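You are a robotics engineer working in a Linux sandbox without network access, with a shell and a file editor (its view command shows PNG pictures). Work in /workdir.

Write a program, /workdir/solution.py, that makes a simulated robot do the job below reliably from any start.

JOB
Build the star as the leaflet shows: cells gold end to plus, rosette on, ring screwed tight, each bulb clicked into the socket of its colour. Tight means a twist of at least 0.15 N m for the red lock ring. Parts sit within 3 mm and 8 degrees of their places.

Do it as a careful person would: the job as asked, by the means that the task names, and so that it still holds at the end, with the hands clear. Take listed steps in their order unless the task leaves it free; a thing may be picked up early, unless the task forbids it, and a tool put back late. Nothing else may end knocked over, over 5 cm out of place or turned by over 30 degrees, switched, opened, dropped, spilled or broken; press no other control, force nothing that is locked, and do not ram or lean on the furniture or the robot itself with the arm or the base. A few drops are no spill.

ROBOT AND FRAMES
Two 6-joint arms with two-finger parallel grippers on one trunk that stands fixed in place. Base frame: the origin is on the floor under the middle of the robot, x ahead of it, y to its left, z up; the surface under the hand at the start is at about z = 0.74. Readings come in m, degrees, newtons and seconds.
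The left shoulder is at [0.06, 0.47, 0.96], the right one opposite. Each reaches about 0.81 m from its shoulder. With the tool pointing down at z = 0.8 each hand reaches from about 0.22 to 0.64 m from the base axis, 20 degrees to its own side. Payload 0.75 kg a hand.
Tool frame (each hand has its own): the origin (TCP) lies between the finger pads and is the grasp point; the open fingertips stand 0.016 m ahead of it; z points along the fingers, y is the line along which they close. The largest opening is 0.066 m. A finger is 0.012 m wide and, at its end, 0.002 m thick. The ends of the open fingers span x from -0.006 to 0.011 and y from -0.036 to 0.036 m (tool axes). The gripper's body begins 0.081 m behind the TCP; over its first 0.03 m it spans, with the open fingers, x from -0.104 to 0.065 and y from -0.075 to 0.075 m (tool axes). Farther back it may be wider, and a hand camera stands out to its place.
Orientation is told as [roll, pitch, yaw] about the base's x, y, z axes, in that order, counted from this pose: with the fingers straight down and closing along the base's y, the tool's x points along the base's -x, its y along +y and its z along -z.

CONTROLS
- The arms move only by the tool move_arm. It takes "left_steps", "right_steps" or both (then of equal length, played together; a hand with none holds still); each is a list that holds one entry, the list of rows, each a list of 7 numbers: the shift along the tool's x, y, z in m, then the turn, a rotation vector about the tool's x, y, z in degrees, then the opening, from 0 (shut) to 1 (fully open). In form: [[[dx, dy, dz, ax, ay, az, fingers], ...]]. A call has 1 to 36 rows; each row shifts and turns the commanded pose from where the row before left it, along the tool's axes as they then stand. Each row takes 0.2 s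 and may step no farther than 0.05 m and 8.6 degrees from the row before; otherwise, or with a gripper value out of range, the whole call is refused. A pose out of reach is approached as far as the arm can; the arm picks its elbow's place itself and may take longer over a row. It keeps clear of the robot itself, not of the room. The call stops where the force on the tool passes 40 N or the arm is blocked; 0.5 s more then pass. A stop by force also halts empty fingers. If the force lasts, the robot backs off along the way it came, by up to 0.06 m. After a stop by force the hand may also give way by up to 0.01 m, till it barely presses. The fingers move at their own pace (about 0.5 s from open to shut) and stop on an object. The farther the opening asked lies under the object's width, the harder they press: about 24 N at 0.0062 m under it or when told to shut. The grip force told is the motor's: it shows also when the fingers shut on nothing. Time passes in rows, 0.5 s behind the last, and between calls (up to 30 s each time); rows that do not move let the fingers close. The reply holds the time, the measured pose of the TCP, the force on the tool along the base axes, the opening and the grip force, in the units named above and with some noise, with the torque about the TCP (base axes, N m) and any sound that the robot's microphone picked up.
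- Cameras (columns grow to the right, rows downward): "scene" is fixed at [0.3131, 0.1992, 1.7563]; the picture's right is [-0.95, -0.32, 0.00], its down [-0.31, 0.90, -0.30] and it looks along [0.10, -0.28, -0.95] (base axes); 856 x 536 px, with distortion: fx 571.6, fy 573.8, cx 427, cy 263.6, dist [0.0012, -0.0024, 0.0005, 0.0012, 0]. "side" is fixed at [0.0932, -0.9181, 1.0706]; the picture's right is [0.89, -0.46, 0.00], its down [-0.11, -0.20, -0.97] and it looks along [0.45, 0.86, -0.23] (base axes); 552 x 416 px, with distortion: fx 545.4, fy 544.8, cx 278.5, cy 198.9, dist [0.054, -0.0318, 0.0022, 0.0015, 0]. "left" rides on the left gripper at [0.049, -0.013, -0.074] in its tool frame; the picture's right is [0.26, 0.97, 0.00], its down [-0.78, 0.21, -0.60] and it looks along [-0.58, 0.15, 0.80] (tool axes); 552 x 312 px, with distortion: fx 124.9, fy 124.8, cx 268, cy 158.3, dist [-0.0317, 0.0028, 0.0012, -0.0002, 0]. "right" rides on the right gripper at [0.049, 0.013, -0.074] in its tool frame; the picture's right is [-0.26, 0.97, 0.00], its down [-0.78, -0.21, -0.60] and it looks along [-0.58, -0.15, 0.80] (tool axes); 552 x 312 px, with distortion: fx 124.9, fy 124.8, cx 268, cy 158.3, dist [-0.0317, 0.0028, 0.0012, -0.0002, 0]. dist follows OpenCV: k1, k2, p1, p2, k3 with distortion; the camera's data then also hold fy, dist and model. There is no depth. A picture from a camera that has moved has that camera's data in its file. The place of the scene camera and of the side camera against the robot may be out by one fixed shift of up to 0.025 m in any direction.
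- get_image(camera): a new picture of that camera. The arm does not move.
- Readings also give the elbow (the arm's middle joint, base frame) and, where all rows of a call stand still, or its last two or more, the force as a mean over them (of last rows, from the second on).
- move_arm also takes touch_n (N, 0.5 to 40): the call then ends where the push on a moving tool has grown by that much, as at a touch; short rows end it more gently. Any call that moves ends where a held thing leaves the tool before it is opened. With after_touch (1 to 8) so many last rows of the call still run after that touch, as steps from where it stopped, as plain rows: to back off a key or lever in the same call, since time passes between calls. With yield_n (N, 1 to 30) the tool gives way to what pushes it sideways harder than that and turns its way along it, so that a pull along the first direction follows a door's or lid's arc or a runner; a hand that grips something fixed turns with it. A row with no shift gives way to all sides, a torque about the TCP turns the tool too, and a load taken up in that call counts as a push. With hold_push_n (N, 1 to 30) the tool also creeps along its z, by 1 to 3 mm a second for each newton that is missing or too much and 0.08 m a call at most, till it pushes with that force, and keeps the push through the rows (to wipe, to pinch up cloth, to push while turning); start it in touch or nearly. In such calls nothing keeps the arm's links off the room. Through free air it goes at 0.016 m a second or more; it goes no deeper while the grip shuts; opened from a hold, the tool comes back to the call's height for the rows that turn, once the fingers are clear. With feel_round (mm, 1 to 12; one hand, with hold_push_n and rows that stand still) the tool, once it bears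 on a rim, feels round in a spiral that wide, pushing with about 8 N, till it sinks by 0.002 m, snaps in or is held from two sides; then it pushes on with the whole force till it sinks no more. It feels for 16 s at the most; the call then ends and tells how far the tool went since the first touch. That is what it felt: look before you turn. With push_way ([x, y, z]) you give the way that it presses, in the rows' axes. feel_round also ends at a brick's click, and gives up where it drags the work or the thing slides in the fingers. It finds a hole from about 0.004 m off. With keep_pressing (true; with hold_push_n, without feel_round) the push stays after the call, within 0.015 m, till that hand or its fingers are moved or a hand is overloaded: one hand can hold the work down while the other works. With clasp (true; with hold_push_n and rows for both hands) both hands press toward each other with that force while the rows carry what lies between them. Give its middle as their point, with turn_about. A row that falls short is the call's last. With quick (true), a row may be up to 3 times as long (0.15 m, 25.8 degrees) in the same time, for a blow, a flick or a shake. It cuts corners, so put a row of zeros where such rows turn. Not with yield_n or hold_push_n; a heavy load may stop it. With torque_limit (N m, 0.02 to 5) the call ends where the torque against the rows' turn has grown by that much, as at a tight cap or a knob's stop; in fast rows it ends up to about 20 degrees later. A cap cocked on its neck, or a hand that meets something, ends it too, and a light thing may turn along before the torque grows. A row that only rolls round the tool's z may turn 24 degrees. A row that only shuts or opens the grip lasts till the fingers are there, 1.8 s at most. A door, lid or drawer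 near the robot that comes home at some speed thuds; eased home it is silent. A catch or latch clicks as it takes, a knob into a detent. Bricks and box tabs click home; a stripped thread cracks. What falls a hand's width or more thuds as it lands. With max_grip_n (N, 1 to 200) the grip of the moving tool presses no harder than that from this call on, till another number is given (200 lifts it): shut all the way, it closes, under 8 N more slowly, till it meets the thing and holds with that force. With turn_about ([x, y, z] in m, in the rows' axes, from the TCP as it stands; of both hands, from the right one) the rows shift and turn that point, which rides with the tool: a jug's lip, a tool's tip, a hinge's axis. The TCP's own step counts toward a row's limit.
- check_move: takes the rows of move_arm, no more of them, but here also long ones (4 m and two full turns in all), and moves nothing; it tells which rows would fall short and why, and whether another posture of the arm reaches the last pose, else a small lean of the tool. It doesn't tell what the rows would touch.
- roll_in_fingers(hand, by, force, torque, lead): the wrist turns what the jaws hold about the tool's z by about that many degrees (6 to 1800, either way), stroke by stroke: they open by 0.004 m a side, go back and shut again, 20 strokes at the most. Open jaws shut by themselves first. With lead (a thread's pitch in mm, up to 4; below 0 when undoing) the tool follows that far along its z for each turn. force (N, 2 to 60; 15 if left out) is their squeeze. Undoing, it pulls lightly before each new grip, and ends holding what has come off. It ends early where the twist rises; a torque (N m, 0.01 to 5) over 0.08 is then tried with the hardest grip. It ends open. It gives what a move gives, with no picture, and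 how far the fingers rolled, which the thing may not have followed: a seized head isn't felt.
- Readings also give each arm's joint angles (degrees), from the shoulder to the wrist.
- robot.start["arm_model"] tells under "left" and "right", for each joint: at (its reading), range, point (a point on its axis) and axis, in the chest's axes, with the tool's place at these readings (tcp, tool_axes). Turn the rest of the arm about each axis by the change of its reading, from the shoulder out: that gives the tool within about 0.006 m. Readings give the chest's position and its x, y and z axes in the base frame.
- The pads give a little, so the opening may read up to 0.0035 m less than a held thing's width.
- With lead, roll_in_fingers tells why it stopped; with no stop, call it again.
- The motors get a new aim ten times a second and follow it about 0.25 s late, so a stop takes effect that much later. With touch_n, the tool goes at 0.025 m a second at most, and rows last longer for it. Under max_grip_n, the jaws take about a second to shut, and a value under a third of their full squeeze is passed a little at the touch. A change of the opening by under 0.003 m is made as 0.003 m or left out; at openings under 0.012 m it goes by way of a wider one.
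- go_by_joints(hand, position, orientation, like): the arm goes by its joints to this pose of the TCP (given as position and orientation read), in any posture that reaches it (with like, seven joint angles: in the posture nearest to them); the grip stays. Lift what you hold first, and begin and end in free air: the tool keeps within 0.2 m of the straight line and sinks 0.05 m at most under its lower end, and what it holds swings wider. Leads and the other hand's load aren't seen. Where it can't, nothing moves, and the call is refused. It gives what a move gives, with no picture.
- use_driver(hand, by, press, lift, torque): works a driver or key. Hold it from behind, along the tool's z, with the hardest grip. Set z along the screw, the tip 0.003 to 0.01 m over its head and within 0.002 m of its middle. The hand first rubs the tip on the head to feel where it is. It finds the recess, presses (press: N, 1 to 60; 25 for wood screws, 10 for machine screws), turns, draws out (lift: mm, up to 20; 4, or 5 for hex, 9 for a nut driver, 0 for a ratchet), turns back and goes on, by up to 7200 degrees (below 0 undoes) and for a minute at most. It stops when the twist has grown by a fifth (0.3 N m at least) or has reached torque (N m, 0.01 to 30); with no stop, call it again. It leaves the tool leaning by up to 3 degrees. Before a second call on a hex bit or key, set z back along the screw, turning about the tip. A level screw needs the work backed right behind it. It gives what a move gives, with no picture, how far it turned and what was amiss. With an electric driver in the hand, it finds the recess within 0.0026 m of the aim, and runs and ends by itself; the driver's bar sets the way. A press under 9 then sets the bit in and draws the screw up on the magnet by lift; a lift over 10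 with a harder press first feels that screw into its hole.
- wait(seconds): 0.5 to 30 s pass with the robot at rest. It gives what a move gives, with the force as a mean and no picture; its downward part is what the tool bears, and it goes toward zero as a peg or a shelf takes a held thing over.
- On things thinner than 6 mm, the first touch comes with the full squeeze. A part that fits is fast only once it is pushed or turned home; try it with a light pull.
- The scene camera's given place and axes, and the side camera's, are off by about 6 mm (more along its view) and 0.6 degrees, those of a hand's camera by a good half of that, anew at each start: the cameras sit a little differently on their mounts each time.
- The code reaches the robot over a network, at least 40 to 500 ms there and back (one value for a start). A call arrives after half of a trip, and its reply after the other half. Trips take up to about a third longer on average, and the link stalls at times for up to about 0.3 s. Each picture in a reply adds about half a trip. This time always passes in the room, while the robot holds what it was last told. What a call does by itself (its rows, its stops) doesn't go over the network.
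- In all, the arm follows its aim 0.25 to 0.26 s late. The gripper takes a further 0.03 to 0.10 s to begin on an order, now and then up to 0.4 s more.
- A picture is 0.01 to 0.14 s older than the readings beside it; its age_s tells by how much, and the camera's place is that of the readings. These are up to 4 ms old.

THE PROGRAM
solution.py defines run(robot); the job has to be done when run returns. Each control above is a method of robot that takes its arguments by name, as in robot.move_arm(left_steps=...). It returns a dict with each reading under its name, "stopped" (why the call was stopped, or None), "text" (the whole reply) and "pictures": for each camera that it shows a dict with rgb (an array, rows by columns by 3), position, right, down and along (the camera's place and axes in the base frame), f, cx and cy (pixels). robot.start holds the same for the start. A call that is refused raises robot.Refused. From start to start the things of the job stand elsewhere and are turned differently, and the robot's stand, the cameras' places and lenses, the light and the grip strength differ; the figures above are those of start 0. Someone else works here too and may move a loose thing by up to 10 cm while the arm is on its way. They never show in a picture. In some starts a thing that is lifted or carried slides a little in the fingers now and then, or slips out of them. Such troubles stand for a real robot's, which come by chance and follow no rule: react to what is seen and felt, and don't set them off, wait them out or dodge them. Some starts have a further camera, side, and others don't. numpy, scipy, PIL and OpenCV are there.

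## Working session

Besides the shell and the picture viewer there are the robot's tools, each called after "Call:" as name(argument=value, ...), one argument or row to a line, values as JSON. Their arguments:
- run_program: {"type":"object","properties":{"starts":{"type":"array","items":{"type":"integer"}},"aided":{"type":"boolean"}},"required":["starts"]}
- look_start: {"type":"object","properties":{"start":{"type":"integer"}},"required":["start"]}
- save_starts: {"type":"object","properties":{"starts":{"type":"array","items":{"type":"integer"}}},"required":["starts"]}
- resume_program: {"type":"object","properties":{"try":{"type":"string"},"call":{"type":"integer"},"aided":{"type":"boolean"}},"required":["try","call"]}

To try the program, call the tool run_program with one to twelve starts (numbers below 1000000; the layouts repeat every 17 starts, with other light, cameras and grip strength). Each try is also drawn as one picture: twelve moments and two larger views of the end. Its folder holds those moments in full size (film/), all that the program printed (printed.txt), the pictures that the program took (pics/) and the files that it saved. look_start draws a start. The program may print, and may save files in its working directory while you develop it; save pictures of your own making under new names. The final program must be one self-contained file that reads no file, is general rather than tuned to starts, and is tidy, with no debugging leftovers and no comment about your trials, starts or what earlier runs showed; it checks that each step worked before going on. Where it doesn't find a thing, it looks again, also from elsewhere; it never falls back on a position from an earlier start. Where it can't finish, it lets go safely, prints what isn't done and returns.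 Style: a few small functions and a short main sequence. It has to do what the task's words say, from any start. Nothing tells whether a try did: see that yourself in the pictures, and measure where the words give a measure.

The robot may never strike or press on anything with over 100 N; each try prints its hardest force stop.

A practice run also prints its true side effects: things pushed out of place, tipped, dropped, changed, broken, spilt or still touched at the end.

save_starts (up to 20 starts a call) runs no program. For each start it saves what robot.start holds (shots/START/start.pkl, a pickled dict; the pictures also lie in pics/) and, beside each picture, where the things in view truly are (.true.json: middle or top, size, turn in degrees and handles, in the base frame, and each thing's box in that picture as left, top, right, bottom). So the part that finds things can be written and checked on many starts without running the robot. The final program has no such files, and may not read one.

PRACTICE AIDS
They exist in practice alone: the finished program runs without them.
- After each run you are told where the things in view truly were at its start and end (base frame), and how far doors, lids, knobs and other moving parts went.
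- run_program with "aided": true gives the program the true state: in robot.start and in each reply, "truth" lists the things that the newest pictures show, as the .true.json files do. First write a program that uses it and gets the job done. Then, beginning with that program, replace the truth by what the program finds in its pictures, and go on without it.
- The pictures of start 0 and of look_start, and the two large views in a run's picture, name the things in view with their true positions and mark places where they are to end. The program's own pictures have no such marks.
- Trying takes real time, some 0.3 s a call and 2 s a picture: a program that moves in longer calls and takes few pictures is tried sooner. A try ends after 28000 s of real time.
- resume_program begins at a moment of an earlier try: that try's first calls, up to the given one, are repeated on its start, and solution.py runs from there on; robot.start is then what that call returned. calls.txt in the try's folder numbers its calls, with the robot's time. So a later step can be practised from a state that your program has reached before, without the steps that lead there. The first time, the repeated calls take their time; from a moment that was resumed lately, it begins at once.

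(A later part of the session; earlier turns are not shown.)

```bash
cd /workdir && cat src/50_arm.py src/70_bench.py exhelp.py exlog.py
```

```text
# -------------------------------------------------------------------- arms

FULL_OPENING = 0.066
# The point of the tool that is brought to a part's axis, and how much wider than the part the fingers open.
PINCH, PLAY = np.array([0.003, 0, 0.008]), 0.012
TRAVEL_HEIGHT = 0.865
# With the elbow straighter than this, the friction in the joints reads as a large force.
BENT_ELBOW = 45
# How far each joint rests from its aim after turning backward (row 0) or forward (row 1),
# and how much farther for each metre by which the hand's weight acts on it.
LAGS = np.array([[0.17, 0.38, 0.23, 0.06, 0.24, 0.15], [-0.15, -0.37, -0.3, -0.18, -0.23, -0.14]])
SAGS = np.array([[0, 4.4, 1.9, 0, 2.7, 0], [0, 1.2, 1.2, 0, 2.4, 0]])
# The stiffness of each joint, in N m for a degree.
STIFFNESS = np.array([3.0, 4.5, 5.5, 1.15, 2.5, 0.17])
# Points of the gripper that may hang lowest.
HAND_CORNERS = np.array([[0, 0, FINGERTIP], [0.065, 0, -0.081], [-0.104, 0, -0.094], [0, 0.075, -0.081],
                         [0, -0.075, -0.081]])


def between(a, b, part):
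    step = to_step(inv(a) @ b)
    return a @ from_step(part * step)


def row_count(a, b, stride, swing=6.0):
    step = to_step(inv(a) @ b)
    return int(max(norm(step[:3]) / stride, norm(step[3:]) / swing)) + 1


def way_up(tool):
    """The direction nearest to straight up that runs along the finger pads."""
    way = UP - tool[2, 1] * tool[:3, 1]
    return way / norm(way)


class Arm:
    """One arm: its calibration, its camera and moves that make up for the friction in its joints.

    Joint angles here are true ones, the readings plus the calibrated offsets.
    """

    def __init__(self, robot, side):
        self.robot, self.side, self.reply = robot, side, robot.start
        self.sign = np.sign(SHOULDER[side][1])
        self.rest = pointing([0.25, 0.6 * self.sign, 1.0], 35 * self.sign, 0)
        self.offsets, self.mount_error, self.cast = np.zeros(6), np.zeros(6), None
        self.command = self.read_pose()
        self.mount = inv(self.command) @ camera_pose(robot.start["pictures"][side])
        self.read_q = self.aim = self.read_joints(self.command)
        self.opening, self.width, self.load, self.held = FULL_OPENING, FULL_OPENING, None, None

    def reading(self, name):
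        return self.reply[f"{self.side}_{name}"]

    def read_pose(self):
        roll, pitch, yaw = self.reading("orientation")
        return (shift(*self.reading("position")) @ turn("z", yaw) @ turn("y", pitch) @ turn("x", roll)
                @ turn("y", 180))

    def read_joints(self, pose, doubt=0.04):
        """The joint readings, made finer by the tool pose read with them."""
        q = np.delete(self.reading("joint angles"), 2) * ([-1, 1, 1, -1, 1, -1] if self.side == "left" else 1)
        scale = np.repeat([1e-4, 0.05], 3)
        for _ in range(1 if doubt < 0.1 else 2):
            here = forward(self.side, q)
            miss = np.r_[pose[:3, 3] - here[:3, 3], to_step(pose @ inv(here))[3:]] / scale
            slopes = jacobian(self.side, q, np.zeros(3)) / scale[:, None]
            q = q + np.linalg.solve(slopes.T @ slopes + np.eye(6) / doubt**2, slopes.T @ miss)
        return q

    @property
    def q(self):
        return self.read_q + self.offsets

    @property
    def pose(self):
        return forward(self.side, self.q)

    def camera(self, tool):
        return tool @ self.mount @ from_step(self.mount_error)

    def look(self):
        picture = self.robot.get_image(camera=self.side)["pictures"][self.side]
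        self.read_q = self.read_joints(camera_pose(picture) @ inv(self.mount), 0.5)
        pose = self.camera(self.pose)
        return View(picture, pose, white_of(picture, pose, self.cast))

    def find_mount(self):
        """Tell from the outline of the fingers, against one backdrop or another, how the camera sits on the hand."""
        for roll in (0, 60, -60):
            self.travel(self.rest @ turn("z", roll))
            view = self.look()
            view.pose = self.mount
            found = fit(view, finger_shape(self.reading("opening")), np.eye(4), (0.004, 0.004, 0.006, 0.3, 0.3, 0.3),
                        (40, 25, 16, 10, 6, 4, 2))
            if found.count > 45:
                self.mount_error = to_step(inv(self.mount) @ inv(found.pose) @ self.mount)
                return
        raise Trouble(f"the {self.side} camera does not show the fingers")

    def solve(self, pose, near=None):
        """Joint angles for a pose with the wrist well bent, or the nearest to given ones; None if out of reach."""
        options = [q for q in postures(self.side, pose)
                   if np.all((q - self.offsets > JOINT_LOW - (near is not None) * 4)
                             & (q - self.offsets < JOINT_HIGH + (near is not None) * 4))]
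        if near is not None:
            return min(options, key=lambda q: np.abs(q - near).sum(), default=None)
        return next((q for q in options if q[4] > 12), None)

    def is_easy(self, pose):
        q = self.solve(pose)
        return q is not None and q[2] > BENT_ELBOW

    def take(self, reply):
        self.reply = reply
        self.read_q = self.read_joints(self.read_pose())
        if self.load and "snap" in reply["text"]:
            self.load.clicked = True
        if "commanded pose is now" in (reply["stopped"] or ""):
            self.command, self.aim = self.read_pose(), self.read_q

    def send(self, aims, **options):
        """Play a list of motor aims as rows; tells whether they ran to their end."""
        rows = []
        for aim in aims:
            start, end = self.command, forward(self.side, aim)
            count = row_count(start, end, 0.048, 8.4)
            for k in range(1, count + 1):
                pose = between(start, end, k / count)
                rows.append([*to_step(inv(self.command) @ pose).tolist(), self.opening / FULL_OPENING])
                self.command = pose
            self.aim = aim
        for first in range(0, len(rows), 36):
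            self.take(self.robot.move_arm(**{f"{self.side}_steps": [rows[first:first + 36]]}, **options))
            if self.reply["stopped"]:
                return False
        return True

    def aims_for(self, path):
        """Motor aims for a path: each joint aims ahead by its lag; one that stays aims between its lags."""
        aims, last, ways = [], self.q, np.full(6, 0.5)
        for q in path:
            turning = np.abs(q - last) > 0.02
            ways, last = np.where(turning, q > last, ways), np.where(turning, q, last)
            back, ahead = LAGS - SAGS * np.degrees(jacobian(self.side, q, [0, 0, -0.12])[2])
            aims.append(last - self.offsets - back - ways * (ahead - back))
        return aims

    def path_through(self, poses):
        path = [self.q]
        for pose in poses:
            path.append(self.solve(pose, path[-1]))
            if path[-1] is None or np.abs(path[-1] - path[-2]).max() > 45:
                raise Trouble(f"the {self.side} hand cannot reach a pose")
        return path[1:]

    def check_move(self):
        if self.reply["stopped"]:
            raise Trouble(f"the {self.side} hand was {self.reply['stopped']}")

    def follow(self, path):
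        aims = self.aims_for(path)
        self.send(aims + aims[-1:])
        self.check_move()

    def line(self, goal, force=0):
        """Go straight to a pose, bearing down with a force on the way."""
        count = row_count(self.pose, goal, 0.01)
        path = self.path_through([between(self.pose, goal, k / count) for k in range(1, count + 1)])
        self.follow([q + self.give(force) for q in path])

    def lift(self):
        self.line(shift(*0.035 * way_up(self.pose)) @ self.pose)

    def hop(self, goal):
        """Go to a pose close by, given as an absolute one, since the small errors of rows add up."""
        aim, = self.aims_for(self.path_through([goal]))
        command = forward(self.side, aim)
        angles = Rotation.from_matrix((command @ turn("y", 180))[:3, :3]).as_euler("xyz", degrees=True)
        try:
            reply = self.robot.go_by_joints(hand=self.side, position=command[:3, 3].tolist(),
                                            orientation=angles.tolist(), like=self.reading("joint angles"))
            self.command, self.aim = command, aim
            self.take(reply)
        except self.robot.Refused:
            self.send([aim] * 2)
        self.check_move()

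    def ease(self):
        """Stop pressing on anything."""
        self.hop(self.pose)

    def descend(self, goal, heights, way=UP):
        for height in heights:
            self.hop(shift(*height * way) @ goal)

    def give(self, force):
        """How far the soft joints yield when the tool bears straight down with a force."""
        return -force * np.degrees(jacobian(self.side, self.q, PINCH)[2]) / STIFFNESS

    def bear(self, force):
        """Press straight down on what the tool has met, without leaning on it sideways."""
        self.follow([self.q + self.give(force * part) for part in np.linspace(0.1, 1, 7)])

    def rub(self):
        """Feel for a hole in a spiral, bearing lightly on what the tool has met."""
        offsets = [*polar(np.linspace(0.0005, 0.003, 30), 36 * np.arange(30)), np.zeros(3)]
        self.follow([q + self.give(3) for q in self.path_through([shift(*offset) @ self.pose for offset in offsets])])

    def raised(self, q):
        """The same tool attitude with the gripper and its load at the height for travel, or as near as it gets."""
        pose = forward(self.side, q)
        corners = np.r_[HAND_CORNERS, apply(self.held, self.load.points[::50])] if self.load else HAND_CORNERS
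        rise = max(0.0, TRAVEL_HEIGHT - apply(pose, corners)[:, 2].min())
        inward = (SHOULDER[self.side] - pose[:3, 3]) * [1, 1, 0]
        for draw in np.arange(0, 0.2, 0.02):
            higher = self.solve(shift(*(rise * UP + draw * inward)) @ pose, q)
            if higher is not None and higher[2] >= min(q[2], BENT_ELBOW):
                return higher
        return q

    def sweep(self, a, b, stride=0.035):
        count = max(row_count(forward(self.side, a), forward(self.side, b), stride), int(np.abs(b - a).max() / 7) + 1)
        return [a + (b - a) * k / count for k in range(1, count + 1)]

    def travel(self, goal):
        """Rise, swing over and come down to a pose."""
        end = self.solve(goal)
        if end is None:
            raise Trouble(f"the {self.side} hand cannot reach a pose")
        up, over = self.raised(self.q), self.raised(end)
        across = [self.raised(q) for q in self.sweep(up, over)]
        self.follow(self.sweep(self.q, up) + across + self.sweep(over, end, 0.025))

    def roll(self, angles, **options):
        """Turn the last joint alone by these steps; tells whether they ran to their end."""
        rows = [[0, 0, 0, 0, 0, angle, self.opening / FULL_OPENING] for angle in angles]
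        self.command, self.aim = self.command @ turn("z", sum(angles)), self.aim + [0, 0, 0, 0, 0, sum(angles)]
        self.take(self.robot.move_arm(**{f"{self.side}_steps": [rows]}, **options))
        return not self.reply["stopped"]

    def twist(self):
        """The torque that resists a clockwise roll."""
        return -self.read_pose()[:3, 2] @ self.reading("ft_torque")

    def fingers(self, opening):
        self.opening = min(opening, FULL_OPENING)
        self.send([self.aim])
        return self.reading("opening")

    def grips(self):
        """Whether the shut fingers stand as wide apart as what they should hold."""
        return self.opening == 0 and -0.005 < self.reading("opening") - self.width < 0.001

    def park(self):
        if gap(self.pose, self.rest) > 0.03:
            self.travel(self.rest)


# ------------------------------------------------------------- calibration

Sighting = namedtuple("Sighting", "arm session read_q seen root")


def sight_star(arm, session, guess):
    """Measure the star in the hand camera's frame; None if it cannot be made out."""
    view = arm.look()
    loose = (0.02, 0.02, 0.015, 5, 5, 6)
    found = fit(view, star_shape, guess, loose, (10, 7, 4, 3, 2))
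    if found.count < 150:
        other = fit(view, star_shape, guess_star(view), loose, (10, 7, 7, 4, 3, 2))
        found = max(found, other, key=lambda entry: entry.count)
    if found.count < 100:
        return None
    if arm.cast is None:
        white = white_of(view.picture, view.pose, None)
        arm.cast = white / white[0]
    covariance = inv(found.weights + np.diag(1 / np.square(loose))) + np.diag(np.repeat([0.0005, 0.1], 3)**2)
    return Sighting(arm, session, arm.read_q, inv(view.pose) @ found.pose, np.linalg.cholesky(inv(covariance)).T)


def calibrate(arms, sightings, stars):
    """Fit joint offsets and camera mounts so that all sightings of a session agree; gives the stars' poses."""
    spread = np.r_[np.tile([2, 0.5, 0.5, 4, 2, 4, 0.0005, 0.0005, 0.0007, 0.2, 0.2, 0.2], 2), 0.002,
                   np.tile([0.1, 0.1, 30], len(stars))]
    mounts = [arm.mount_error for arm in arms]

    def unpack(values):
        values = values * spread
        for k, arm in enumerate(arms):
            arm.offsets, arm.mount_error = values[12 * k:12 * k + 6], mounts[k] + values[12 * k + 6:12 * k + 12]
        return [shift(star[0, 3] + x, star[1, 3] + y, TABLE + values[24]) @ turn("z", bearing(star[:, 0]) + yaw)
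                for star, (x, y, yaw) in zip(stars, values[25:].reshape(-1, 3))]

    def misses(values):
        poses = unpack(values)
        return np.concatenate([values] + [
            root @ to_step(inv(arm.camera(forward(arm.side, q + arm.offsets)) @ seen) @ poses[session])
            for arm, session, q, seen, root in sightings])

    rough = least_squares(misses, np.zeros(len(spread)), max_nfev=6)
    return unpack(least_squares(misses, rough.x, loss="soft_l1", f_scale=2, max_nfev=10).x)


# ------------------------------------------------------------------- bench

# Poses from which a hand camera is calibrated: distance short of the star, heading, tilt, roll and height.
LOOKOUTS = [(0, 0, 25, 0, 0.93), (0, 30, 10, -60, 0.9), (0.17, 20, 50, 0, 0.88), (0.2, -15, 30, 20, 0.95),
            (0, -35, 35, 0, 0.88), (0, -30, 10, 60, 0.9)]
AFAR = {"level": 0.02, "height": 0.02, "dip": 0.6}


class Bench:
    """The robot and what it knows of the things on the table."""

    def __init__(self, robot):
        self.robot, self.arms = robot, [Arm(robot, side) for side in SHOULDER]
        self.star = Thing("star frame", star_shape, STAR_POINTS, 0.25, 0.026, 0.042)
        self.blocks = [Block("bulb holder", 0.19, 0.11, 0.018), Block("cell rest", 0.07, 0.084, 0.0065)]
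        self.cells = [make_cell("first", 0.04), make_cell("second", -0.04)]
        self.rosette, self.ring = make_rosette(), make_ring()
        self.bulbs = [make_bulb(colour) for colour in ("white", *SOCKETS)]
        self.parts = [*self.cells, self.rosette, self.ring, *self.bulbs]
        self.scene_pose = camera_pose(robot.start["pictures"]["scene"])
        self.sightings, self.stars, self.home, self.bare, self.tight = [], [], None, None, False

    def set_star(self, pose):
        self.star.pose = pose
        for part in self.parts:
            part.pose = pose @ part.seat if part.seated else part.pose

    def relief(self, without=None):
        return Relief([thing for thing in [self.star, *self.blocks, *self.parts]
                       if thing.pose is not None and thing is not without])

    def nearest(self, point):
        return min(self.arms, key=lambda arm: norm(point - SHOULDER[arm.side]))

    def scene(self):
        picture = self.robot.get_image(camera="scene")["pictures"]["scene"]
        return View(picture, self.scene_pose, white_of(picture, self.scene_pose, None))

    def overview(self):
        """Move both arms aside, and find the star in a picture of the scene camera."""
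        for arm in self.arms:
            arm.park()
        for _ in range(3):
            view = self.scene()
            pose = find(view, self.star, **AFAR)
            if pose is not None:
                self.set_star(pose)
                return view
        raise Trouble("the star frame is not to be seen")

    def calibrate(self):
        """Look at the star from several sides with both hands; then bring the scene camera into line."""
        for _ in range(3):
            self.overview()
            before, sightings = self.star.pose, []
            for arm in self.arms:
                outward = bearing(before[:3, 3] - SHOULDER[arm.side])
                for short, heading, tilt, roll, height in LOOKOUTS:
                    poses = (pointing(before[:3, 3] * [1, 1, 0] - polar(short + more, outward, -height),
                                      outward + heading, tilt) @ turn("z", roll) for more in np.arange(0, 0.3, 0.02))
                    pose = next(filter(arm.is_easy, poses), None)
                    if pose is not None:
                        arm.travel(pose)
                        sightings.append(sight_star(arm, len(self.stars), before))
                arm.park()
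            self.overview()
            sightings = [sighting for sighting in sightings if sighting]
            if gap(before, self.star.pose) < 0.003 and len(sightings) >= 8:
                self.sightings += sightings
                self.stars = calibrate(self.arms, self.sightings, self.stars + [before])
                self.scene_pose = self.stars[-1] @ inv(self.star.pose) @ self.scene_pose
                return self.set_star(self.stars[-1])
        raise Trouble("the hand cameras could not be calibrated")

    def locate(self, view, part, hub=0.062):
        """Search a view for a part, which may also lie on something else, but not this near to the star's post."""
        taken = [(apply(self.star.pose, centre), 0.018) for centre in SOCKETS.values()] + [(self.star.pose[:3, 3], hub)]
        taken += [(other.pose[:3, 3], 0.012) for other in self.parts if other is not part and other.pose is not None]
        part.pose = spot(view, part, taken, self.blocks[0])
        if part.pose is not None and (is_lying(part.pose) or part.bore):
            rise, dip = self.relief(part).support(part)
            ray = (view.pose - part.pose)[:3, 3]
            raised = shift(*ray * rise / ray[2]) @ part.pose @ turn("y", dip) if rise < POST_TOP else part.pose
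            part.pose = fit(view, part.shape, raised, slack(raised)).pose

    def survey(self):
        """Bring the poses of all loose things up to date; those not seen become None."""
        view = self.overview()
        self.bare = bare_table(view)
        for thing in self.blocks:
            thing.pose = find(view, thing)
        loose = [part for part in self.parts if not part.seated]
        for part in loose:
            part.pose = measure(view, part, part.pose)
        for part in loose:
            if part.pose is None:
                self.locate(view, part)

def snap(robot,tag,cams=('side',)):
    for c in cams:
        try: LOG.append(dict(h=c,pic=robot.get_image(camera=c)['pictures'][c],tag=tag))
        except robot.Refused: pass
def err(a,T,pt=(0,0,0)): return np.round((apply(a.pose,pt)-apply(T,pt))*1e3,1)
def heard(a): return [l.replace('; the commanded pose is now the measured one','') for l in a.reply['text'].split('\n') if not l.startswith(('left','right','chest','time'))]
def keep(b,name='state',**kw):
    n=b.robot._n-1+BASE[0];note('kept',name)
    pickle.dump(dict(n=n,arms=[{k:x for k,x in a.__dict__.items() if k not in('robot','reply','load')} for a in b.arms],
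      things=[{k:x for k,x in t.__dict__.items() if k in('pose','seated','width','floor','clicked','seat')} for t in [b.star,*b.blocks,*b.parts]],scene_pose=b.scene_pose,stars=b.stars,home=b.home,tight=b.tight,order=[u.name for u in b.bulbs],
      sightings=[(b.arms.index(s.arm),*s[1:]) for s in b.sightings],**kw),open(f'{name}.pkl','wb'))
def restore(robot):
    S=pickle.loads(STATE);ROBOT[0]=robot;BASE[0]=S['n']
    class R:
        start=dict(robot.start,pictures={k:dict(position=[0,0,0],right=[1,0,0],down=[0,1,0],along=[0,0,1]) for k in('left','right','scene')})
    b=Bench(R);b.robot=robot
    for a,d in zip(b.arms,S['arms']): a.__dict__.update(d);a.robot=robot;a.reply=robot.start
    for t,d in zip([b.star,*b.blocks,*b.parts],S['things']): t.__dict__.update(d)
    b.scene_pose,b.stars=S['scene_pose'],S['stars'];b.sightings=[Sighting(b.arms[s[0]],*s[1:]) for s in S['sightings']]
    b.home=S['home'];b.tight=S.get('tight',S['k']>7)
    if 'order' in S: b.bulbs.sort(key=lambda u:S['order'].index(u.name))
    return b,S
def residuals(b):
    r=np.array([mm(to_step(inv(s.arm.camera(forward(s.arm.side,s.read_q+s.arm.offsets))@s.seen)@b.stars[s.session])) for s in b.sightings])
    note('cal',len(r),'rms',np.sqrt((r**2).mean(0)),'max',np.abs(r).max(0),'z',round(b.stars[0][2,3]*1e3,1),[a.offsets.round(1) for a in b.arms])

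import pickle,time
LOG=[]
np.set_printoptions(linewidth=200,suppress=True,precision=2)
_look=Arm.look
def look(self):
    v=_look(self)
    LOG.append(dict(h=self.side,pic=v.picture,pose=v.pose,tool=self.pose,read_q=self.read_q,n=self.robot._n,opening=self.reading('opening'),tag=TAG[0],cast=self.cast,by=__import__('sys')._getframe(1).f_code.co_name))
    return v
Arm.look=look
TAG=['']
NOTES=[]
ROBOT=[None]
def note(*a):
    s=f'[{getattr(ROBOT[0],"_n",0)-1+BASE[0]}] '+' '.join(str(x) for x in a);NOTES.append(s)
    if LOUD[0]: print(s)
LOUD=[True];BASE=[0]
def dump(**kw):
    pickle.dump(dict(views=LOG,sends=SENDS,**kw),open('log.pkl','wb'));open('notes.txt','w').write('\n'.join(NOTES)+'\n')
def true(r,name): return [t for t in r['truth'] if t['name']==name]
def mm(step): return np.round(np.asarray(step)*[1e3,1e3,1e3,1,1,1],1)
SENDS=[]
_send=Arm.send
def send(self,aims,**o):
    r=dict(h=self.side,q0=self.read_q,aim0=self.aim,aims=np.array(aims),o=o,by=[f.name for f in __import__('traceback').extract_stack()[-4:-1]],n=self.robot._n-1+BASE[0],t0=self.reply['time'],opening=self.opening)
    d=_send(self,aims,**o);r.update(q1=self.read_q,t1=self.reply['time'],force=self.reading('force'),torque=self.reading('ft_torque'),stopped=self.reply.get('stopped'),offsets=self.offsets);SENDS.append(r);return d
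Arm.send=send
_hop=Arm.hop
def hop(self,goal):
    r=dict(h=self.side,q0=self.read_q,aim0=self.aim,o={},by=[f.name for f in __import__('traceback').extract_stack()[-4:-1]],n=self.robot._n-1+BASE[0],t0=self.reply['time'],opening=self.opening)
    try: _hop(self,goal)
    finally: r.update(aims=np.array([self.aim]),q1=self.read_q,t1=self.reply['time'],force=self.reading('force'),torque=self.reading('ft_torque'),stopped=self.reply.get('stopped'),offsets=self.offsets);SENDS.append(r)
Arm.hop=hop
_scene=Bench.scene
def scene(self):
    v=_scene(self);LOG.append(dict(h='scene',pic=v.picture,pose=v.pose,n=self.robot._n,tag=TAG[0],by=__import__('sys')._getframe(1).f_code.co_name));return v
Bench.scene=scene
```

```bash
cd /workdir && cat simplan.py && cat src/60_planning.py && python3 -c "
import pickle
L=pickle.load(open('layouts.pkl','rb'))
print(type(L), len(L))
k=list(L)[0] if isinstance(L,dict) else 0
print(L[k])"
```

```text
import sys,time
from dev import *
import dev
G=dev.__dict__
def fake(i):
    class R: start=st(0);Refused=KeyError
    b=Bench(R);T=tr(i);b.star.pose=star_true(T);b.stars=[1];b.bare=np.True_
    for k in b.blocks:
        t=[t for t in T if t['name']==k.name]
        if t: k.pose=shift(*t[0]['centre'][:2],TABLE)@turn('z',t[0]['yaw'])
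    cells=[t for t in T if t['name']=='penlight cell']
    for p in b.parts:
        t=cells.pop() if 'cell' in p.name else ([t for t in T if p.name in t['name']] or [None])[0]
        if t is None: t=dict(centre=[.6,.45,.746],yaw=0,tilt=95)
        c=t['centre']
        if p.bore: p.pose=shift(*c[:2],TABLE)
        elif 'cell' in p.name: p.pose=shift(*c)@turn('z',t['yaw'])@turn('y',90)
        elif t['tilt']==0: p.pose=shift(*c)
        else: p.pose=shift(*c[:2])@turn('z',t['yaw']+77)@p.rests[1]
    return b
OUT=[]
def note(*a): pass
G['note']=note;G['residuals']=lambda b:None
Bench.survey=Bench.calibrate=lambda self:None
def el(a,tool):
    q=a.solve(tool)
    if q[2]<42: OUT.append(f'E{q[2]:.0f}!')
def pick(b,p,g): g.arm.load=p;g.arm.g=g;g.arm.held=inv(grip_pose(p,g.attitude,g.width)[0])@p.pose;el(g.arm,grip_pose(p,g.attitude,g.width)[0])
def lay_down(b,a,rest): OUT.append(f'{a.load.name[:3]}>{a.side[0]}({rest[0,3]:.2f},{rest[1,3]:.2f})');el(a,placing(a,a.held,a.g.width,rest,b.relief(a.load))[1]@inv(a.held));a.load.pose=rest
def push_home(b,a):
    p=a.load;g=a.g;held=inv(grip_pose(p,g.attitude,g.width)[0])@p.pose
    c,t=placing(a,held,g.width,b.star.pose@p.seat,b.relief(p));el(a,t@inv(held));OUT.append(f'[{p.name[:3]} {a.side[0]}{g.attitude[1]} {g.cost:.0f}+{c:.0f}]'.replace(' ','_'))
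def check_seat(b,p,v): p.seated=True;b.set_star(b.star.pose)
def grip(b,t,g): el(g.arm,grip_pose(t,g.attitude,g.width)[0]);OUT.append(f'STAR {g.arm.side[0]}{g.attitude[:2]}');g.arm.read_q=g.arm.solve(grip_pose(t,g.attitude,g.width)[0])
def nudge(b,p):
    cost,arm,tool,way,_=plan_push(b.arms,p,b.relief(p));OUT.append(f'NUDGE {p.name[:3]} {cost:.0f}')
    if arm is None: raise Trouble('out of reach')
    way=(way-tool)[:3,3];p.pose=shift(*way/norm(way)*.04)@p.pose
def tighten(b): b.tight=True
Arm.ease=lambda s:None;Arm.look=lambda s:None;Arm.follow=lambda s,p:None
G.update(pick=pick,lay_down=lay_down,push_home=push_home,check_seat=check_seat,grip=grip,release=lambda a:None,nudge=nudge,tighten=tighten,let_go=lambda b:None)
def play(b):
    tries=Counter()
    while steps_left(b) and max(tries.values(),default=0)<12:
        h=b.home;do_next(b,tries)
        if b.home is not h: h=b.home;OUT.append(f'->({h[0,3]:.3f},{h[1,3]:.3f},{(bearing(h[:,0])+18-bearing(SHOULDER["right"]-h[:3,3])+36)%72-36:.0f}) blocks:{len(in_the_way(b.blocks,swept([h],.003)))}')
    return [n for n,_ in steps_left(b)]
import os
if os.environ.get('OLD'):
    import inspect;src=open('src_old7/60_planning.py').read();exec(src[src.index('def strain'):src.index('def grip_pose')],G);strain=G['strain']
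if __name__=='__main__':
  for i in map(int,sys.argv[1:]):
    b=fake(i);OUT.clear();t0=time.time();left=play(b)
    print(i,f'{time.time()-t0:.0f}s',' '.join(OUT),left or '',flush=True)


# ---------------------------------------------------------------- planning

TILTS = (0, 15, 25, 35, 45, 50)
Grasp = namedtuple("Grasp", "cost arm attitude width")
Plan = namedtuple("Plan", "cost grasp target")
Stroke = namedtuple("Stroke", "cost arm start end force", defaults=(np.inf, None, None, None, 0))


def cell_of(points):
    index = np.round((points[..., :2] - MAP_CORNER) / GRID).astype(int)
    return tuple(np.clip(index[..., k], 0, round(MAP_SIZE[k] / GRID) - 1) for k in (0, 1))


def widen(heights, margin):
    return cv2.dilate(heights, cv2.getStructuringElement(cv2.MORPH_ELLIPSE, (2 * round(margin / GRID) + 1,) * 2))


class Relief:
    """The heights of the table, the robot's stand, the leaflet and some things, to tell where there is room."""

    def __init__(self, things):
        self.things, x = things, map_points(0, GRID)[..., 0]
        self.heights = np.select([x < 0.188, x > 0.79], [0.845, 1.0], TABLE).astype(np.float32)
        for thing in things:
            points = apply(thing.pose, thing.points)
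            np.maximum.at(self.heights, cell_of(points), points[:, 2].astype(np.float32))
        self.widened = [widen(self.heights, margin) for margin in (0.002, 0.006, 0.012)]

    def including(self, thing):
        return Relief([*self.things, thing])

    def room(self, points, level):
        return (points[:, 2] - self.widened[level][cell_of(points)]).min()

    def support(self, part):
        """How far what lies under a part raises it from the table, and by how much it makes it dip."""
        if not is_lying(part.pose):
            return np.median(self.heights[cell_of(apply(part.pose, part.points))]) - TABLE, 0
        along = np.linspace(*part.profile[[0, -1], 0], 15)
        under = self.heights[cell_of(apply(part.pose, 0.7 * along[:, None] * UP))] - TABLE
        return min((((under + along * np.tan(np.radians(dip))).max(), dip) for dip in range(-30, 31, 2)),
                   key=lambda entry: entry[0] + abs(entry[1]) / 20000)

    def crowding(self, tool, opening):
        """0 where the hand has ample room, 1 or 2 where it has less and infinity where it does not fit."""
        finger = FINGER_POINTS + [0, opening / 2, 0]
        fingers, body = apply(tool, np.r_[finger, finger * [1, -1, 1]]), apply(tool, HAND_POINTS)
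        fingers[:, 2] = np.maximum(fingers[:, 2], TABLE + 0.002)
        if self.room(fingers, 0) < 0.001 or self.room(body, 1) < 0.005:
            return np.inf
        return int(self.room(fingers, 1) < 0.001) + int(self.room(body, 2) < 0.01)


def strain(arm, tool):
    """How near a pose is to the arm's limits; infinity if it, or the way down to it, is beyond them."""
    q = arm.solve(tool)
    if q is None or arm.solve(shift(z=0.04) @ tool, q) is None:
        return np.inf
    spare = np.minimum(q - arm.offsets - JOINT_LOW, JOINT_HIGH - q + arm.offsets)
    stretch, wrist = max(0, BENT_ELBOW + 5 - q[2]) / 11, max(0, 35 - q[4]) / 15
    return 2 * (np.maximum(0, 1 - spare / [10, 12, 20, 25, 10, 25])**2).sum() + stretch**2 + wrist**2


def grip_pose(thing, attitude, width):
    """The tool's pose on a thing, with the open fingertips just off its floor, and how far that raised it.

    The attitude is a heading, counted from a lying thing's axis, a tilt toward it and a lean to the side.
    """
    heading, tilt, lean = attitude
    pose, flat = thing.pose, is_lying(thing.pose)
    centre = pose[:3, 3] + max(thing.floor, 0) * UP
    floor = pose[2, 3] + (max(thing.floor, -thing.width / 2) if flat else thing.floor)
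    heading += bearing(pose[:, 2]) * flat
    tool = shift(*centre) @ turn("z", heading) @ turn("x", lean) @ turn("y", 180 - tilt) @ shift(*-PINCH)
    tips = np.array(list(product((-0.002, 0.008), np.array([-1, 1]) * (width + PLAY + 0.005) / 2, [FINGERTIP])))
    rise = max(0, floor + 0.0015 - apply(tool, tips)[:, 2].min()) / way_up(tool)[2]
    return shift(*rise * way_up(tool)) @ tool, rise * flat


def attitudes(thing):
    """The attitudes in which the fingers can hold a thing, each with the width between them and a cost."""
    if not is_lying(thing.pose):
        return [((heading, tilt, 0), thing.width, 0) for heading in range(0, 360, 20) for tilt in TILTS]
    across = [((end + skew, tilt, lean), thing.width, (skew / 12)**2 + (lean / 15)**2) for end, skew, tilt, lean
              in product((0, 180), (0, -18, 18), (-45, -40, -35, -30, -15, 0, 15, 30, 45), range(-30, 31, 10))]
    return across + [((side, tilt, 0), 0.05, 3) for side in (-90, 90) for tilt in TILTS if not thing.socket]


def grasps(arms, thing, relief):
    """The ways to grip a thing where it rests, best first; those tried before or seen end-on count as worse."""
    found = []
    for attitude, width, cost in attitudes(thing):
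        tool, rise = grip_pose(thing, attitude, width)
        cost += (attitude[1] / 50)**2 + (max(rise - 0.002, 0) / 0.004)**2
        for arm in arms if rise < 0.0085 else ():
            total = cost + strain(arm, tool)
            if total < np.inf:
                eye = apply(inv(thing.pose), arm.camera(tool)[:3, 3])
                total += 5 * (is_lying(thing.pose) and abs(angle_between(eye, UP) - 90) > 62)
                total += 2 * sum(norm(np.subtract(old.attitude, attitude)) < 15
                                 for old in thing.tried if old.arm is arm)
                found.append(Grasp(total + relief.crowding(tool, width + PLAY), arm, attitude, width))
    return sorted((grasp for grasp in found if grasp.cost < np.inf), key=lambda grasp: grasp.cost)


def placing(arm, held, width, target, relief):
    """The cost of the best way to put a held part at a target, and the target spun about its axis for it."""
    best = np.inf, target
    for spin in range(0, 360, 6):
        tool = target @ turn("z", spin) @ inv(held)
        cost = (angle_between(tool[:3, 2], -UP) / 50)**2 + (tool[2, 1] / 0.25)**2
        cost += strain(arm, tool) if cost < min(best[0], 6) else np.inf
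        if cost < best[0]:
            cost += relief.crowding(tool, width + 0.006)
            best = min(best, (cost, target @ turn("z", spin)), key=lambda entry: entry[0])
    return best


def plan_move(options, thing, target, relief):
    """The best of some grasps for taking a thing to a target, at an infinite cost if none of them will do."""
    best, known = Plan(np.inf, None, None), {}
    for grasp in options:
        if grasp.cost >= best.cost:
            break
        held = inv(grip_pose(thing, grasp.attitude, grasp.width)[0]) @ thing.pose
        key = grasp.arm, grasp.width, *np.round(held[:3, 2], 2)
        if key not in known:
            known[key] = placing(grasp.arm, held, grasp.width, target, relief)[0]
        if grasp.cost + known[key] < best.cost:
            best = Plan(grasp.cost + known[key], grasp, target)
    return best


def free_rests(part, arm, relief, allowed):
    """Poses on allowed cells in which a part could lie; those with most room, in good reach and close by first."""
    points, free = map_points(TABLE, 0.04).reshape(-1, 3), allowed & (relief.heights < TABLE + 0.002)
    clear = GRID * cv2.distanceTransform(free.astype(np.uint8), cv2.DIST_L2, 3)[cell_of(points)]
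    rests = []
    for point, room in zip(points, clear - np.abs(part.profile).max()):
        inward = (SHOULDER[arm.side] - point)[:2]
        if room > 0.012 and 0.25 < norm(inward) < 0.6 and abs(point[1]) < 0.54:
            cost = abs(norm(inward) - 0.45) - 3 * min(room, 0.04) + 0.3 * norm(point - part.pose[:3, 3])
            rests += [(cost + abs(yaw) / 1500, shift(*point[:2]) @ turn("z", bearing(inward) + yaw) @ part.rests[0])
                      for yaw in ((0, 30, -30, 60, -60, 90, -90) if is_lying(part.rests[0]) else (0,))]
    return [pose for _, pose in sorted(rests, key=lambda entry: entry[0])]


def plan_fitting(arms, part, star, relief):
    return plan_move(grasps(arms, part, relief.including(part)), part, star.pose @ part.seat, relief)


def plan_detour(arms, part, star, relief, allowed):
    """The best way to lay a part down on allowed cells, counting what it costs to fit it from there."""
    options, best = grasps(arms, part, relief.including(part)), Plan(np.inf, None, None)
    able = [SHOULDER[side] for side in {grasp.arm.side for grasp in options}]
    later = Relief([star if thing.name == star.name else thing for thing in relief.things])
    for arm in sorted(arms, key=lambda arm: norm(SHOULDER[arm.side] - part.pose[:3, 3])):
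        rests = [rest for rest in free_rests(part, arm, relief, allowed)
                 if any(norm((shoulder - rest[:3, 3])[:2]) < 0.62 for shoulder in able)]
        for count, rest in enumerate(rests[:50]):
            if best.cost < 4 + count / 5:
                break
            plan = plan_move(options, part, rest, relief)
            if plan.cost / 2 < best.cost:
                onward = plan_fitting([arm], part.at(rest), star, later).cost
                best = min(best, plan._replace(cost=plan.cost / 2 + min(onward, 30)), key=lambda entry: entry.cost)
    return best


def plan_drag(arm, part, relief, length=0.06):
    """The best stroke for drawing a far part nearer, with the fingertips pressed on its near edge."""
    best, points, centre = Stroke(), apply(part.pose, part.points), part.pose[:3, 3]
    heading = bearing(centre - SHOULDER[arm.side])
    depths = (points - centre) @ polar(1, heading)
    for inset, tilt, skew in product((0.018, 0.014, 0.01, 0.006), (30, 36, 42), (0, 25, -25, 50, -50)):
        depth, way = depths.min() + inset, polar(-length, heading + skew)
        spot = centre * [1, 1, 0] + polar(depth, heading, points[depths < depth, 2].max())
        start, end = (pointing(spot + k * way, heading, tilt - 15 * k) @ shift(-0.008, 0, -FINGERTIP) for k in (0, 1))
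        cost = strain(arm, start) + relief.crowding(start, PLAY) + relief.crowding(end, PLAY)
        cost += (skew / 25)**2 + 0.06 / inset + 10 * (relief.room(points + way, 0) < -0.005)
        best = min(best, Stroke(cost, arm, start, end, 6), key=lambda entry: entry.cost)
    return best


def plan_push(arms, part, relief, length=0.04):
    """The best stroke of the fingertips for pushing a part to where it can be gripped."""
    best, around = Stroke(), relief.including(part)
    points, centre = apply(part.pose, part.points), part.pose[:3, 3]
    for angle in range(0, 360, 20):
        way, moved = polar(1, angle), part.at(shift(*polar(length, angle)) @ part.pose)
        if min(relief.room(points + far * way, 0) for far in (length / 2, length)) < -0.005:
            continue
        onward = min((grasp.cost for grasp in grasps(arms, moved, relief.including(moved))), default=20)
        onward += 2 * sum(relief.room(points + far * way, 2) < -0.005 for far in (length / 2, length, 2 * length))
        back = np.r_[(centre + ((points - centre) @ way).min() * way)[:2], points[:, 2].min() + 0.003]
        for arm, behind, skew, tilt in product(arms, (0.012, 0.022, 0.032), range(-180, 180, 30), (0, 20, 35, 50)):
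            start = pointing(back - behind * way, angle + skew, tilt) @ shift(z=-FINGERTIP)
            end = shift(*(behind + length) * way) @ start
            cost = onward + 100 * behind + (tilt / 50)**2 + abs(np.sin(np.radians(skew)))
            cost += strain(arm, start) + strain(arm, end) if cost < best.cost else 0
            if cost < best.cost:
                cost += around.crowding(start, PLAY) + relief.crowding(end, PLAY)
                best = min(best, Stroke(cost, arm, start, end), key=lambda entry: entry.cost)
    return best


# With its post here and a socket toward the right shoulder, all of the star is in good reach.
BEST_PLACE = np.array([0.405, 0.01, TABLE])


def glide(start, end, late=1, turn_late=1, count=12):
    """Level poses from one to another; the shift along y and the turn come late by these powers."""
    way, yaw = end[:3, 3] - start[:3, 3], bearing(start[:, 0])
    swing = wrap(bearing(end[:, 0]) - yaw)
    return [shift(*start[:3, 3] + way * [part, part**late, 0]) @ turn("z", yaw + swing * part**turn_late)
            for part in np.linspace(0, 1, count)]


def swept(path, margin):
    """The cells of the table that the star passes over or near."""
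    area = np.zeros(np.round(MAP_SIZE / GRID).astype(int), np.uint8)
    for pose in path:
        outline = [np.c_[cell_of(apply(pose, STAR_CORNERS))[::-1]].astype(np.int32)]
        cv2.polylines(cv2.fillPoly(area, outline, 1), outline, True, 1, round(2 * margin / GRID))
    return area > 0


def in_the_way(things, area):
    return [thing for thing in things
            if thing.pose is not None and area[cell_of(apply(thing.pose, thing.points[::7]))].any()]


def plan_slide(star, blocks, parts):
    """The way along which to slide the star into good reach, past the blocks and through few parts."""
    best, yaw = (np.inf, None), bearing(star.pose[:, 0])
    for x, y, skew in product((0, -0.015, 0.015, -0.03, 0.03), (0, -0.015, 0.015, -0.03, 0.03), (0, -8, 8, -16, 16)):
        point = BEST_PLACE + [x, y, 0]
        swing = (bearing(SHOULDER["right"] - point) + skew - SOCKET_ANGLE["orange"] - yaw) % 72
        for swing, late, turn_late in product((swing, swing - 72), (1, 3), (1, 3, 0.5)):
            cost = (x * x + y * y) / 0.015**2 + (skew / 8)**2 + (swing / 45)**2
            cost += 0.1 * (late != 1) + 0.1 * (turn_late != 1)
            if cost < best[0]:
                way = star.pose, shift(*point) @ turn("z", yaw + swing), late, turn_late
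                path = glide(*way)[1:]
                cost += 8 * len(in_the_way(blocks, swept(path, 0.008))) + len(in_the_way(parts, swept(path, 0.016)))
                best = min(best, (cost, way), key=lambda entry: entry[0])
    return glide(*best[1], count=40)
<class 'list'> 17
{'star frame': [{'name': 'star frame', 'centre': [0.594, -0.065, 0.771], 'size': [0.301, 0.286, 0.063], 'yaw': 179.0, 'tilt': 0, 'foot_top_z': [0.74, 0.803], 'box': [193, 123, 250, 193]}], 'gold rosette': [{'name': 'gold rosette', 'centre': [0.713, 0.17, 0.746], 'size': [0.122, 0.122, 0.013], 'yaw': 95.0, 'tilt': 0, 'foot_top_z': [0.74, 0.753], 'box': [251, 186, 278, 206]}], 'green bulb': [{'name': 'green bulb', 'centre': [0.405, -0.199, 0.751], 'size': [0.023, 0.023, 0.06], 'yaw': 11.0, 'tilt': 95, 'foot_top_z': [0.734, 0.769], 'box': [143, 97, 168, 108]}], 'white bulb': [{'name': 'white bulb', 'centre': [0.593, -0.486, 0.751], 'size': [0.023, 0.023, 0.06], 'yaw': 21.0, 'tilt': 95, 'foot_top_z': [0.734, 0.769]}], 'red bulb': [{'name': 'red bulb', 'centre': [0.423, -0.294, 0.751], 'size': [0.023, 0.023, 0.06], 'yaw': -116.0, 'tilt': 95, 'foot_top_z': [0.734, 0.769], 'box': [117, 93, 131, 110]}], 'orange bulb': [{'name': 'orange bulb', 'centre': [0.725, -0.36, 0.751], 'size': [0.023, 0.023, 0.06], 'yaw': -97.0, 'tilt': 95, 'foot_top_z': [0.734, 0.769], 'box': [131, 176, 139, 183]}], 'blue bulb': [{'name': 'blue bulb', 'centre': [0.346, -0.365, 0.751], 'size': [0.023, 0.023, 0.06], 'yaw': -121.0, 'tilt': 95, 'foot_top_z': [0.734, 0.769], 'box': [75, 53, 93, 74]}], 'yellow bulb': [{'name': 'yellow bulb', 'centre': [0.692, -0.272, 0.751], 'size': [0.023, 0.023, 0.06], 'yaw': -1.0, 'tilt': 95, 'foot_top_z': [0.734, 0.769], 'box': [148, 175, 163, 179]}], 'penlight cell': [{'name': 'penlight cell',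 'centre': [0.332, 0.161, 0.747], 'size': [0.05, 0.014, 0.014], 'yaw': 37.0, 'tilt': 0, 'foot_top_z': [0.74, 0.754], 'box': [283, 93, 294, 113]}, {'name': 'penlight cell', 'centre': [0.388, 0.214, 0.747], 'size': [0.05, 0.014, 0.014], 'yaw': 108.0, 'tilt': 0, 'foot_top_z': [0.74, 0.754], 'box': [292, 125, 309, 130]}], 'red lock ring': [{'name': 'red lock ring', 'centre': [0.574, 0.287, 0.746], 'size': [0.04, 0.04, 0.013], 'yaw': 98.0, 'tilt': 0, 'foot_top_z': [0.74, 0.753], 'box': [296, 173, 307, 183]}], 'bulb holder': [{'name': 'bulb holder', 'centre': [0.56, -0.35, 0.749], 'size': [0.19, 0.11, 0.018], 'yaw': -90.0, 'tilt': 0, 'foot_top_z': [0.74, 0.758], 'box': [81, 118, 145, 134]}], 'cell rest': [{'name': 'cell rest', 'centre': [0.52, 0.19, 0.744], 'size': [0.07, 0.084, 0.008], 'yaw': -90.0, 'tilt': 0, 'foot_top_z': [0.74, 0.748], 'box': [269, 148, 294, 172]}]}
```

```bash
cd /workdir && python3 -c "
import pickle
L=pickle.load(open('layouts.pkl','rb'))
for i,l in enumerate(L):
    def c(n,k=0):
        t=l.get(n)
        if not t or len(t)<=k: return '   ---   '
        t=t[k];return '%4d,%4d'%(t['centre'][0]*1000,t['centre'][1]*1000)+('^' if t['centre'][2]>.752 and 'star' not in n else ' ')
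    print('%2d'%i,'S',c('star frame'),'H',c('bulb holder'),'R',c('cell rest'),'ro',c('gold rosette'),'ri',c('red lock ring'),'c',c('penlight cell'),c('penlight cell',1),'b',*[c(n+' bulb') for n in 'white red orange yellow green blue'.split()])
"; sed -n 1,30p dev.py
```

```text
 0 S  594, -65  H  560,-350  R  520, 190  ro  713, 170  ri  574, 287  c  332, 161   388, 214  b  593,-486   423,-294   725,-360   692,-272   405,-199   346,-365 
 1 S  604,  86  H  510,-200  R  470, 340  ro  676, 345  ri  510, 510  c  307, 244   431, 463  b  330, -12   340,-257   329,-120   444,-367   644,-358   625,-133 
 2 S  528, -41  H  510,-350  R  473, 159  ro  661, 193  ri  561, 360  c  280, 167   496, 155^ b  677,-239   328,-367   396,-236   634,-343   599,-230   298,-248 
 3 S  461, -50  H  510,-350  R  437, 197  ro  699, 260  ri  504, 316  c  363, 227   457, 185^ b  655,-263   318,-426   635,-356   419,-352   358,-336   472,-518 
 4 S  503,   2  H  510,-300  R  472, 281  ro  698, 325  ri  474, 465  c  299, 107   508, 388  b  538,-497   399,-316   350,-215   302,-217   637,-492   610,-210 
 5 S  604, 110  H  510,-200  R  470, 340  ro  619, 355  ri  638, 502  c  361, 156   440, 499  b  629,-328   553,-363   343,-291   664,-134   338,  -9   364, -83 
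 6 S  600, -57  H  510,-350  R  470, 190  ro  662, 255  ri  436, 303  c  348, -28   491, 287  b  283,-229   354,-490   690,-257   647,-442   667,-339   387,-172 
 7 S  647, -97  H  510,-400  R  470, 140  ro  708, 240  ri  570, 291  c  382,-137   594, 159  b  731,-391   331,-366   331,-286   574,-564   441, -65   324,-207 
 8 S  636, 110  H  510,-200  R  470, 340  ro  698, 439  ri  285, 403  c  411,  11   329, 129  b  654,-162   387,-220   406, -82   633,-364   334,-327   396,-151 
 9 S  617, 117  H  510,-200  R  470, 340  ro  664, 376  ri  625, 540  c  363, 190   415, 268  b  355,   0   353,-247   631,-101   293, -79   608,-358   429, -85 
10 S  587,-104  H  510,-400  R  470, 140  ro  655, 167  ri  499, 360  c  375,-123   614, 290  b  417,-583   745,-375   282,-368   380,-205   596,-563   405,-316 
11 S  577,   5  H  504,-284  R  473, 239  ro  681, 298  ri  460, 406  c  390, -44   464, 316  b  314,-362   604,-178   536,-215^  304,-122   647,-479   391,-190 
12 S  598, -82  H  510,-400  R  470, 140  ro  647, 168  ri  348, 261  c  391, -34   497, 212  b  689,-307   513,-277   385,-171   387,-299   322, -64   313,-216 
13 S  599, -17  H  510,-300  R  470, 240  ro  665, 246  ri  430, 329  c  380,   8   530, 410  b  709,-240   360,-115   632,-299   327,-278   299,-164   620,-380 
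14 S  612,  25  H  510,-300  R  470, 240  ro  652, 343  ri  331, 251  c  407,  87   529, 325  b  613,-218   389,-256   371,-321   373,-416   708,-254   351,-127 
15 S  655,  74  H  560,-250  R  441, 214  ro  740, 381  ri  492, 423  c  469, 103   457, 258^ b  411,-363   589,-412   452, -61   456,-302   372, -71   402,-144 
16 S  574,  50  H  510,-250  R  470, 290  ro  617, 322  ri  410, 409  c  396, 182   719, 431  b  629,-180   554,-412   481,-437   402,-136   377, -67   678,-260 
import glob,sys
for _f in sorted(glob.glob('/workdir/src/[0-9]*.py')): exec(compile(open(_f).read(),_f,'exec'))
from lib0 import *
np.set_printoptions(linewidth=200,suppress=True,precision=2)
mm=lambda s:np.round(np.asarray(s)*[1e3,1e3,1e3,1,1,1],2)
def star_true(things):
    t=[t for t in things if t['name']=='star frame'][0]
    return shift(*t['centre'][:2],TABLE)@turn('z',t['yaw'])@shift(y=-.0137)
def overlay(view,items,s=4,box=None,reach=2):
    im=cv2.resize(view.picture['rgb'],None,fx=s,fy=s,interpolation=cv2.INTER_CUBIC);allu=[]
    for shape,pose in items:
        P,N,U,hit=find_edges(view,shape,pose,reach);u=view.project(apply(pose,P));allu.append(u[u[:,0]>-1e3])
        for a,b,h in zip(u,U,hit):
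            if np.abs(a).max()<3000:
                cv2.circle(im,tuple(np.round((a+.5)*s-.5).astype(int).tolist()),1,(0,255,255) if h else (255,0,255),-1)
                if h: cv2.line(im,tuple(np.round((a+.5)*s-.5).astype(int).tolist()),tuple(np.round((b+.5)*s-.5).astype(int).tolist()),(0,255,255))
    if box is None: return im
    if len(box)==2:
        c=np.concatenate(allu);c=(c.min(0)+c.max(0))/2 if len(c) else np.array([276,156]);H,W=view.rgb.shape[:2]
        x=int(np.clip(c[0]-box[0]/2,0,W-box[0]));y=int(np.clip(c[1]-box[1]/2,0,H-box[1]));box=(x,y,x+box[0],y+box[1])
    return im[box[1]*s:box[3]*s,box[0]*s:box[2]*s]
def mk(n): return make_bulb(n.split()[0]) if n.endswith('bulb') else {'penlight cell':lambda:make_cell('first',.04),'gold rosette':make_rosette,'red lock ring':make_ring}.get(n,lambda:None)()
def view(v): return View(v['pic'],v['pose'],white_of(v['pic'],v['pose'],v.get('cast')))
def ideal(side):
    a=Arm.__new__(Arm);a.side=side;a.offsets=np.zeros(6);return a
def offline(path):
    """a Bench from a kept state, without a robot"""
    S=pickle.load(open(path,'rb'));s=st(0)
    class R: start=s
    b=Bench(R)
```

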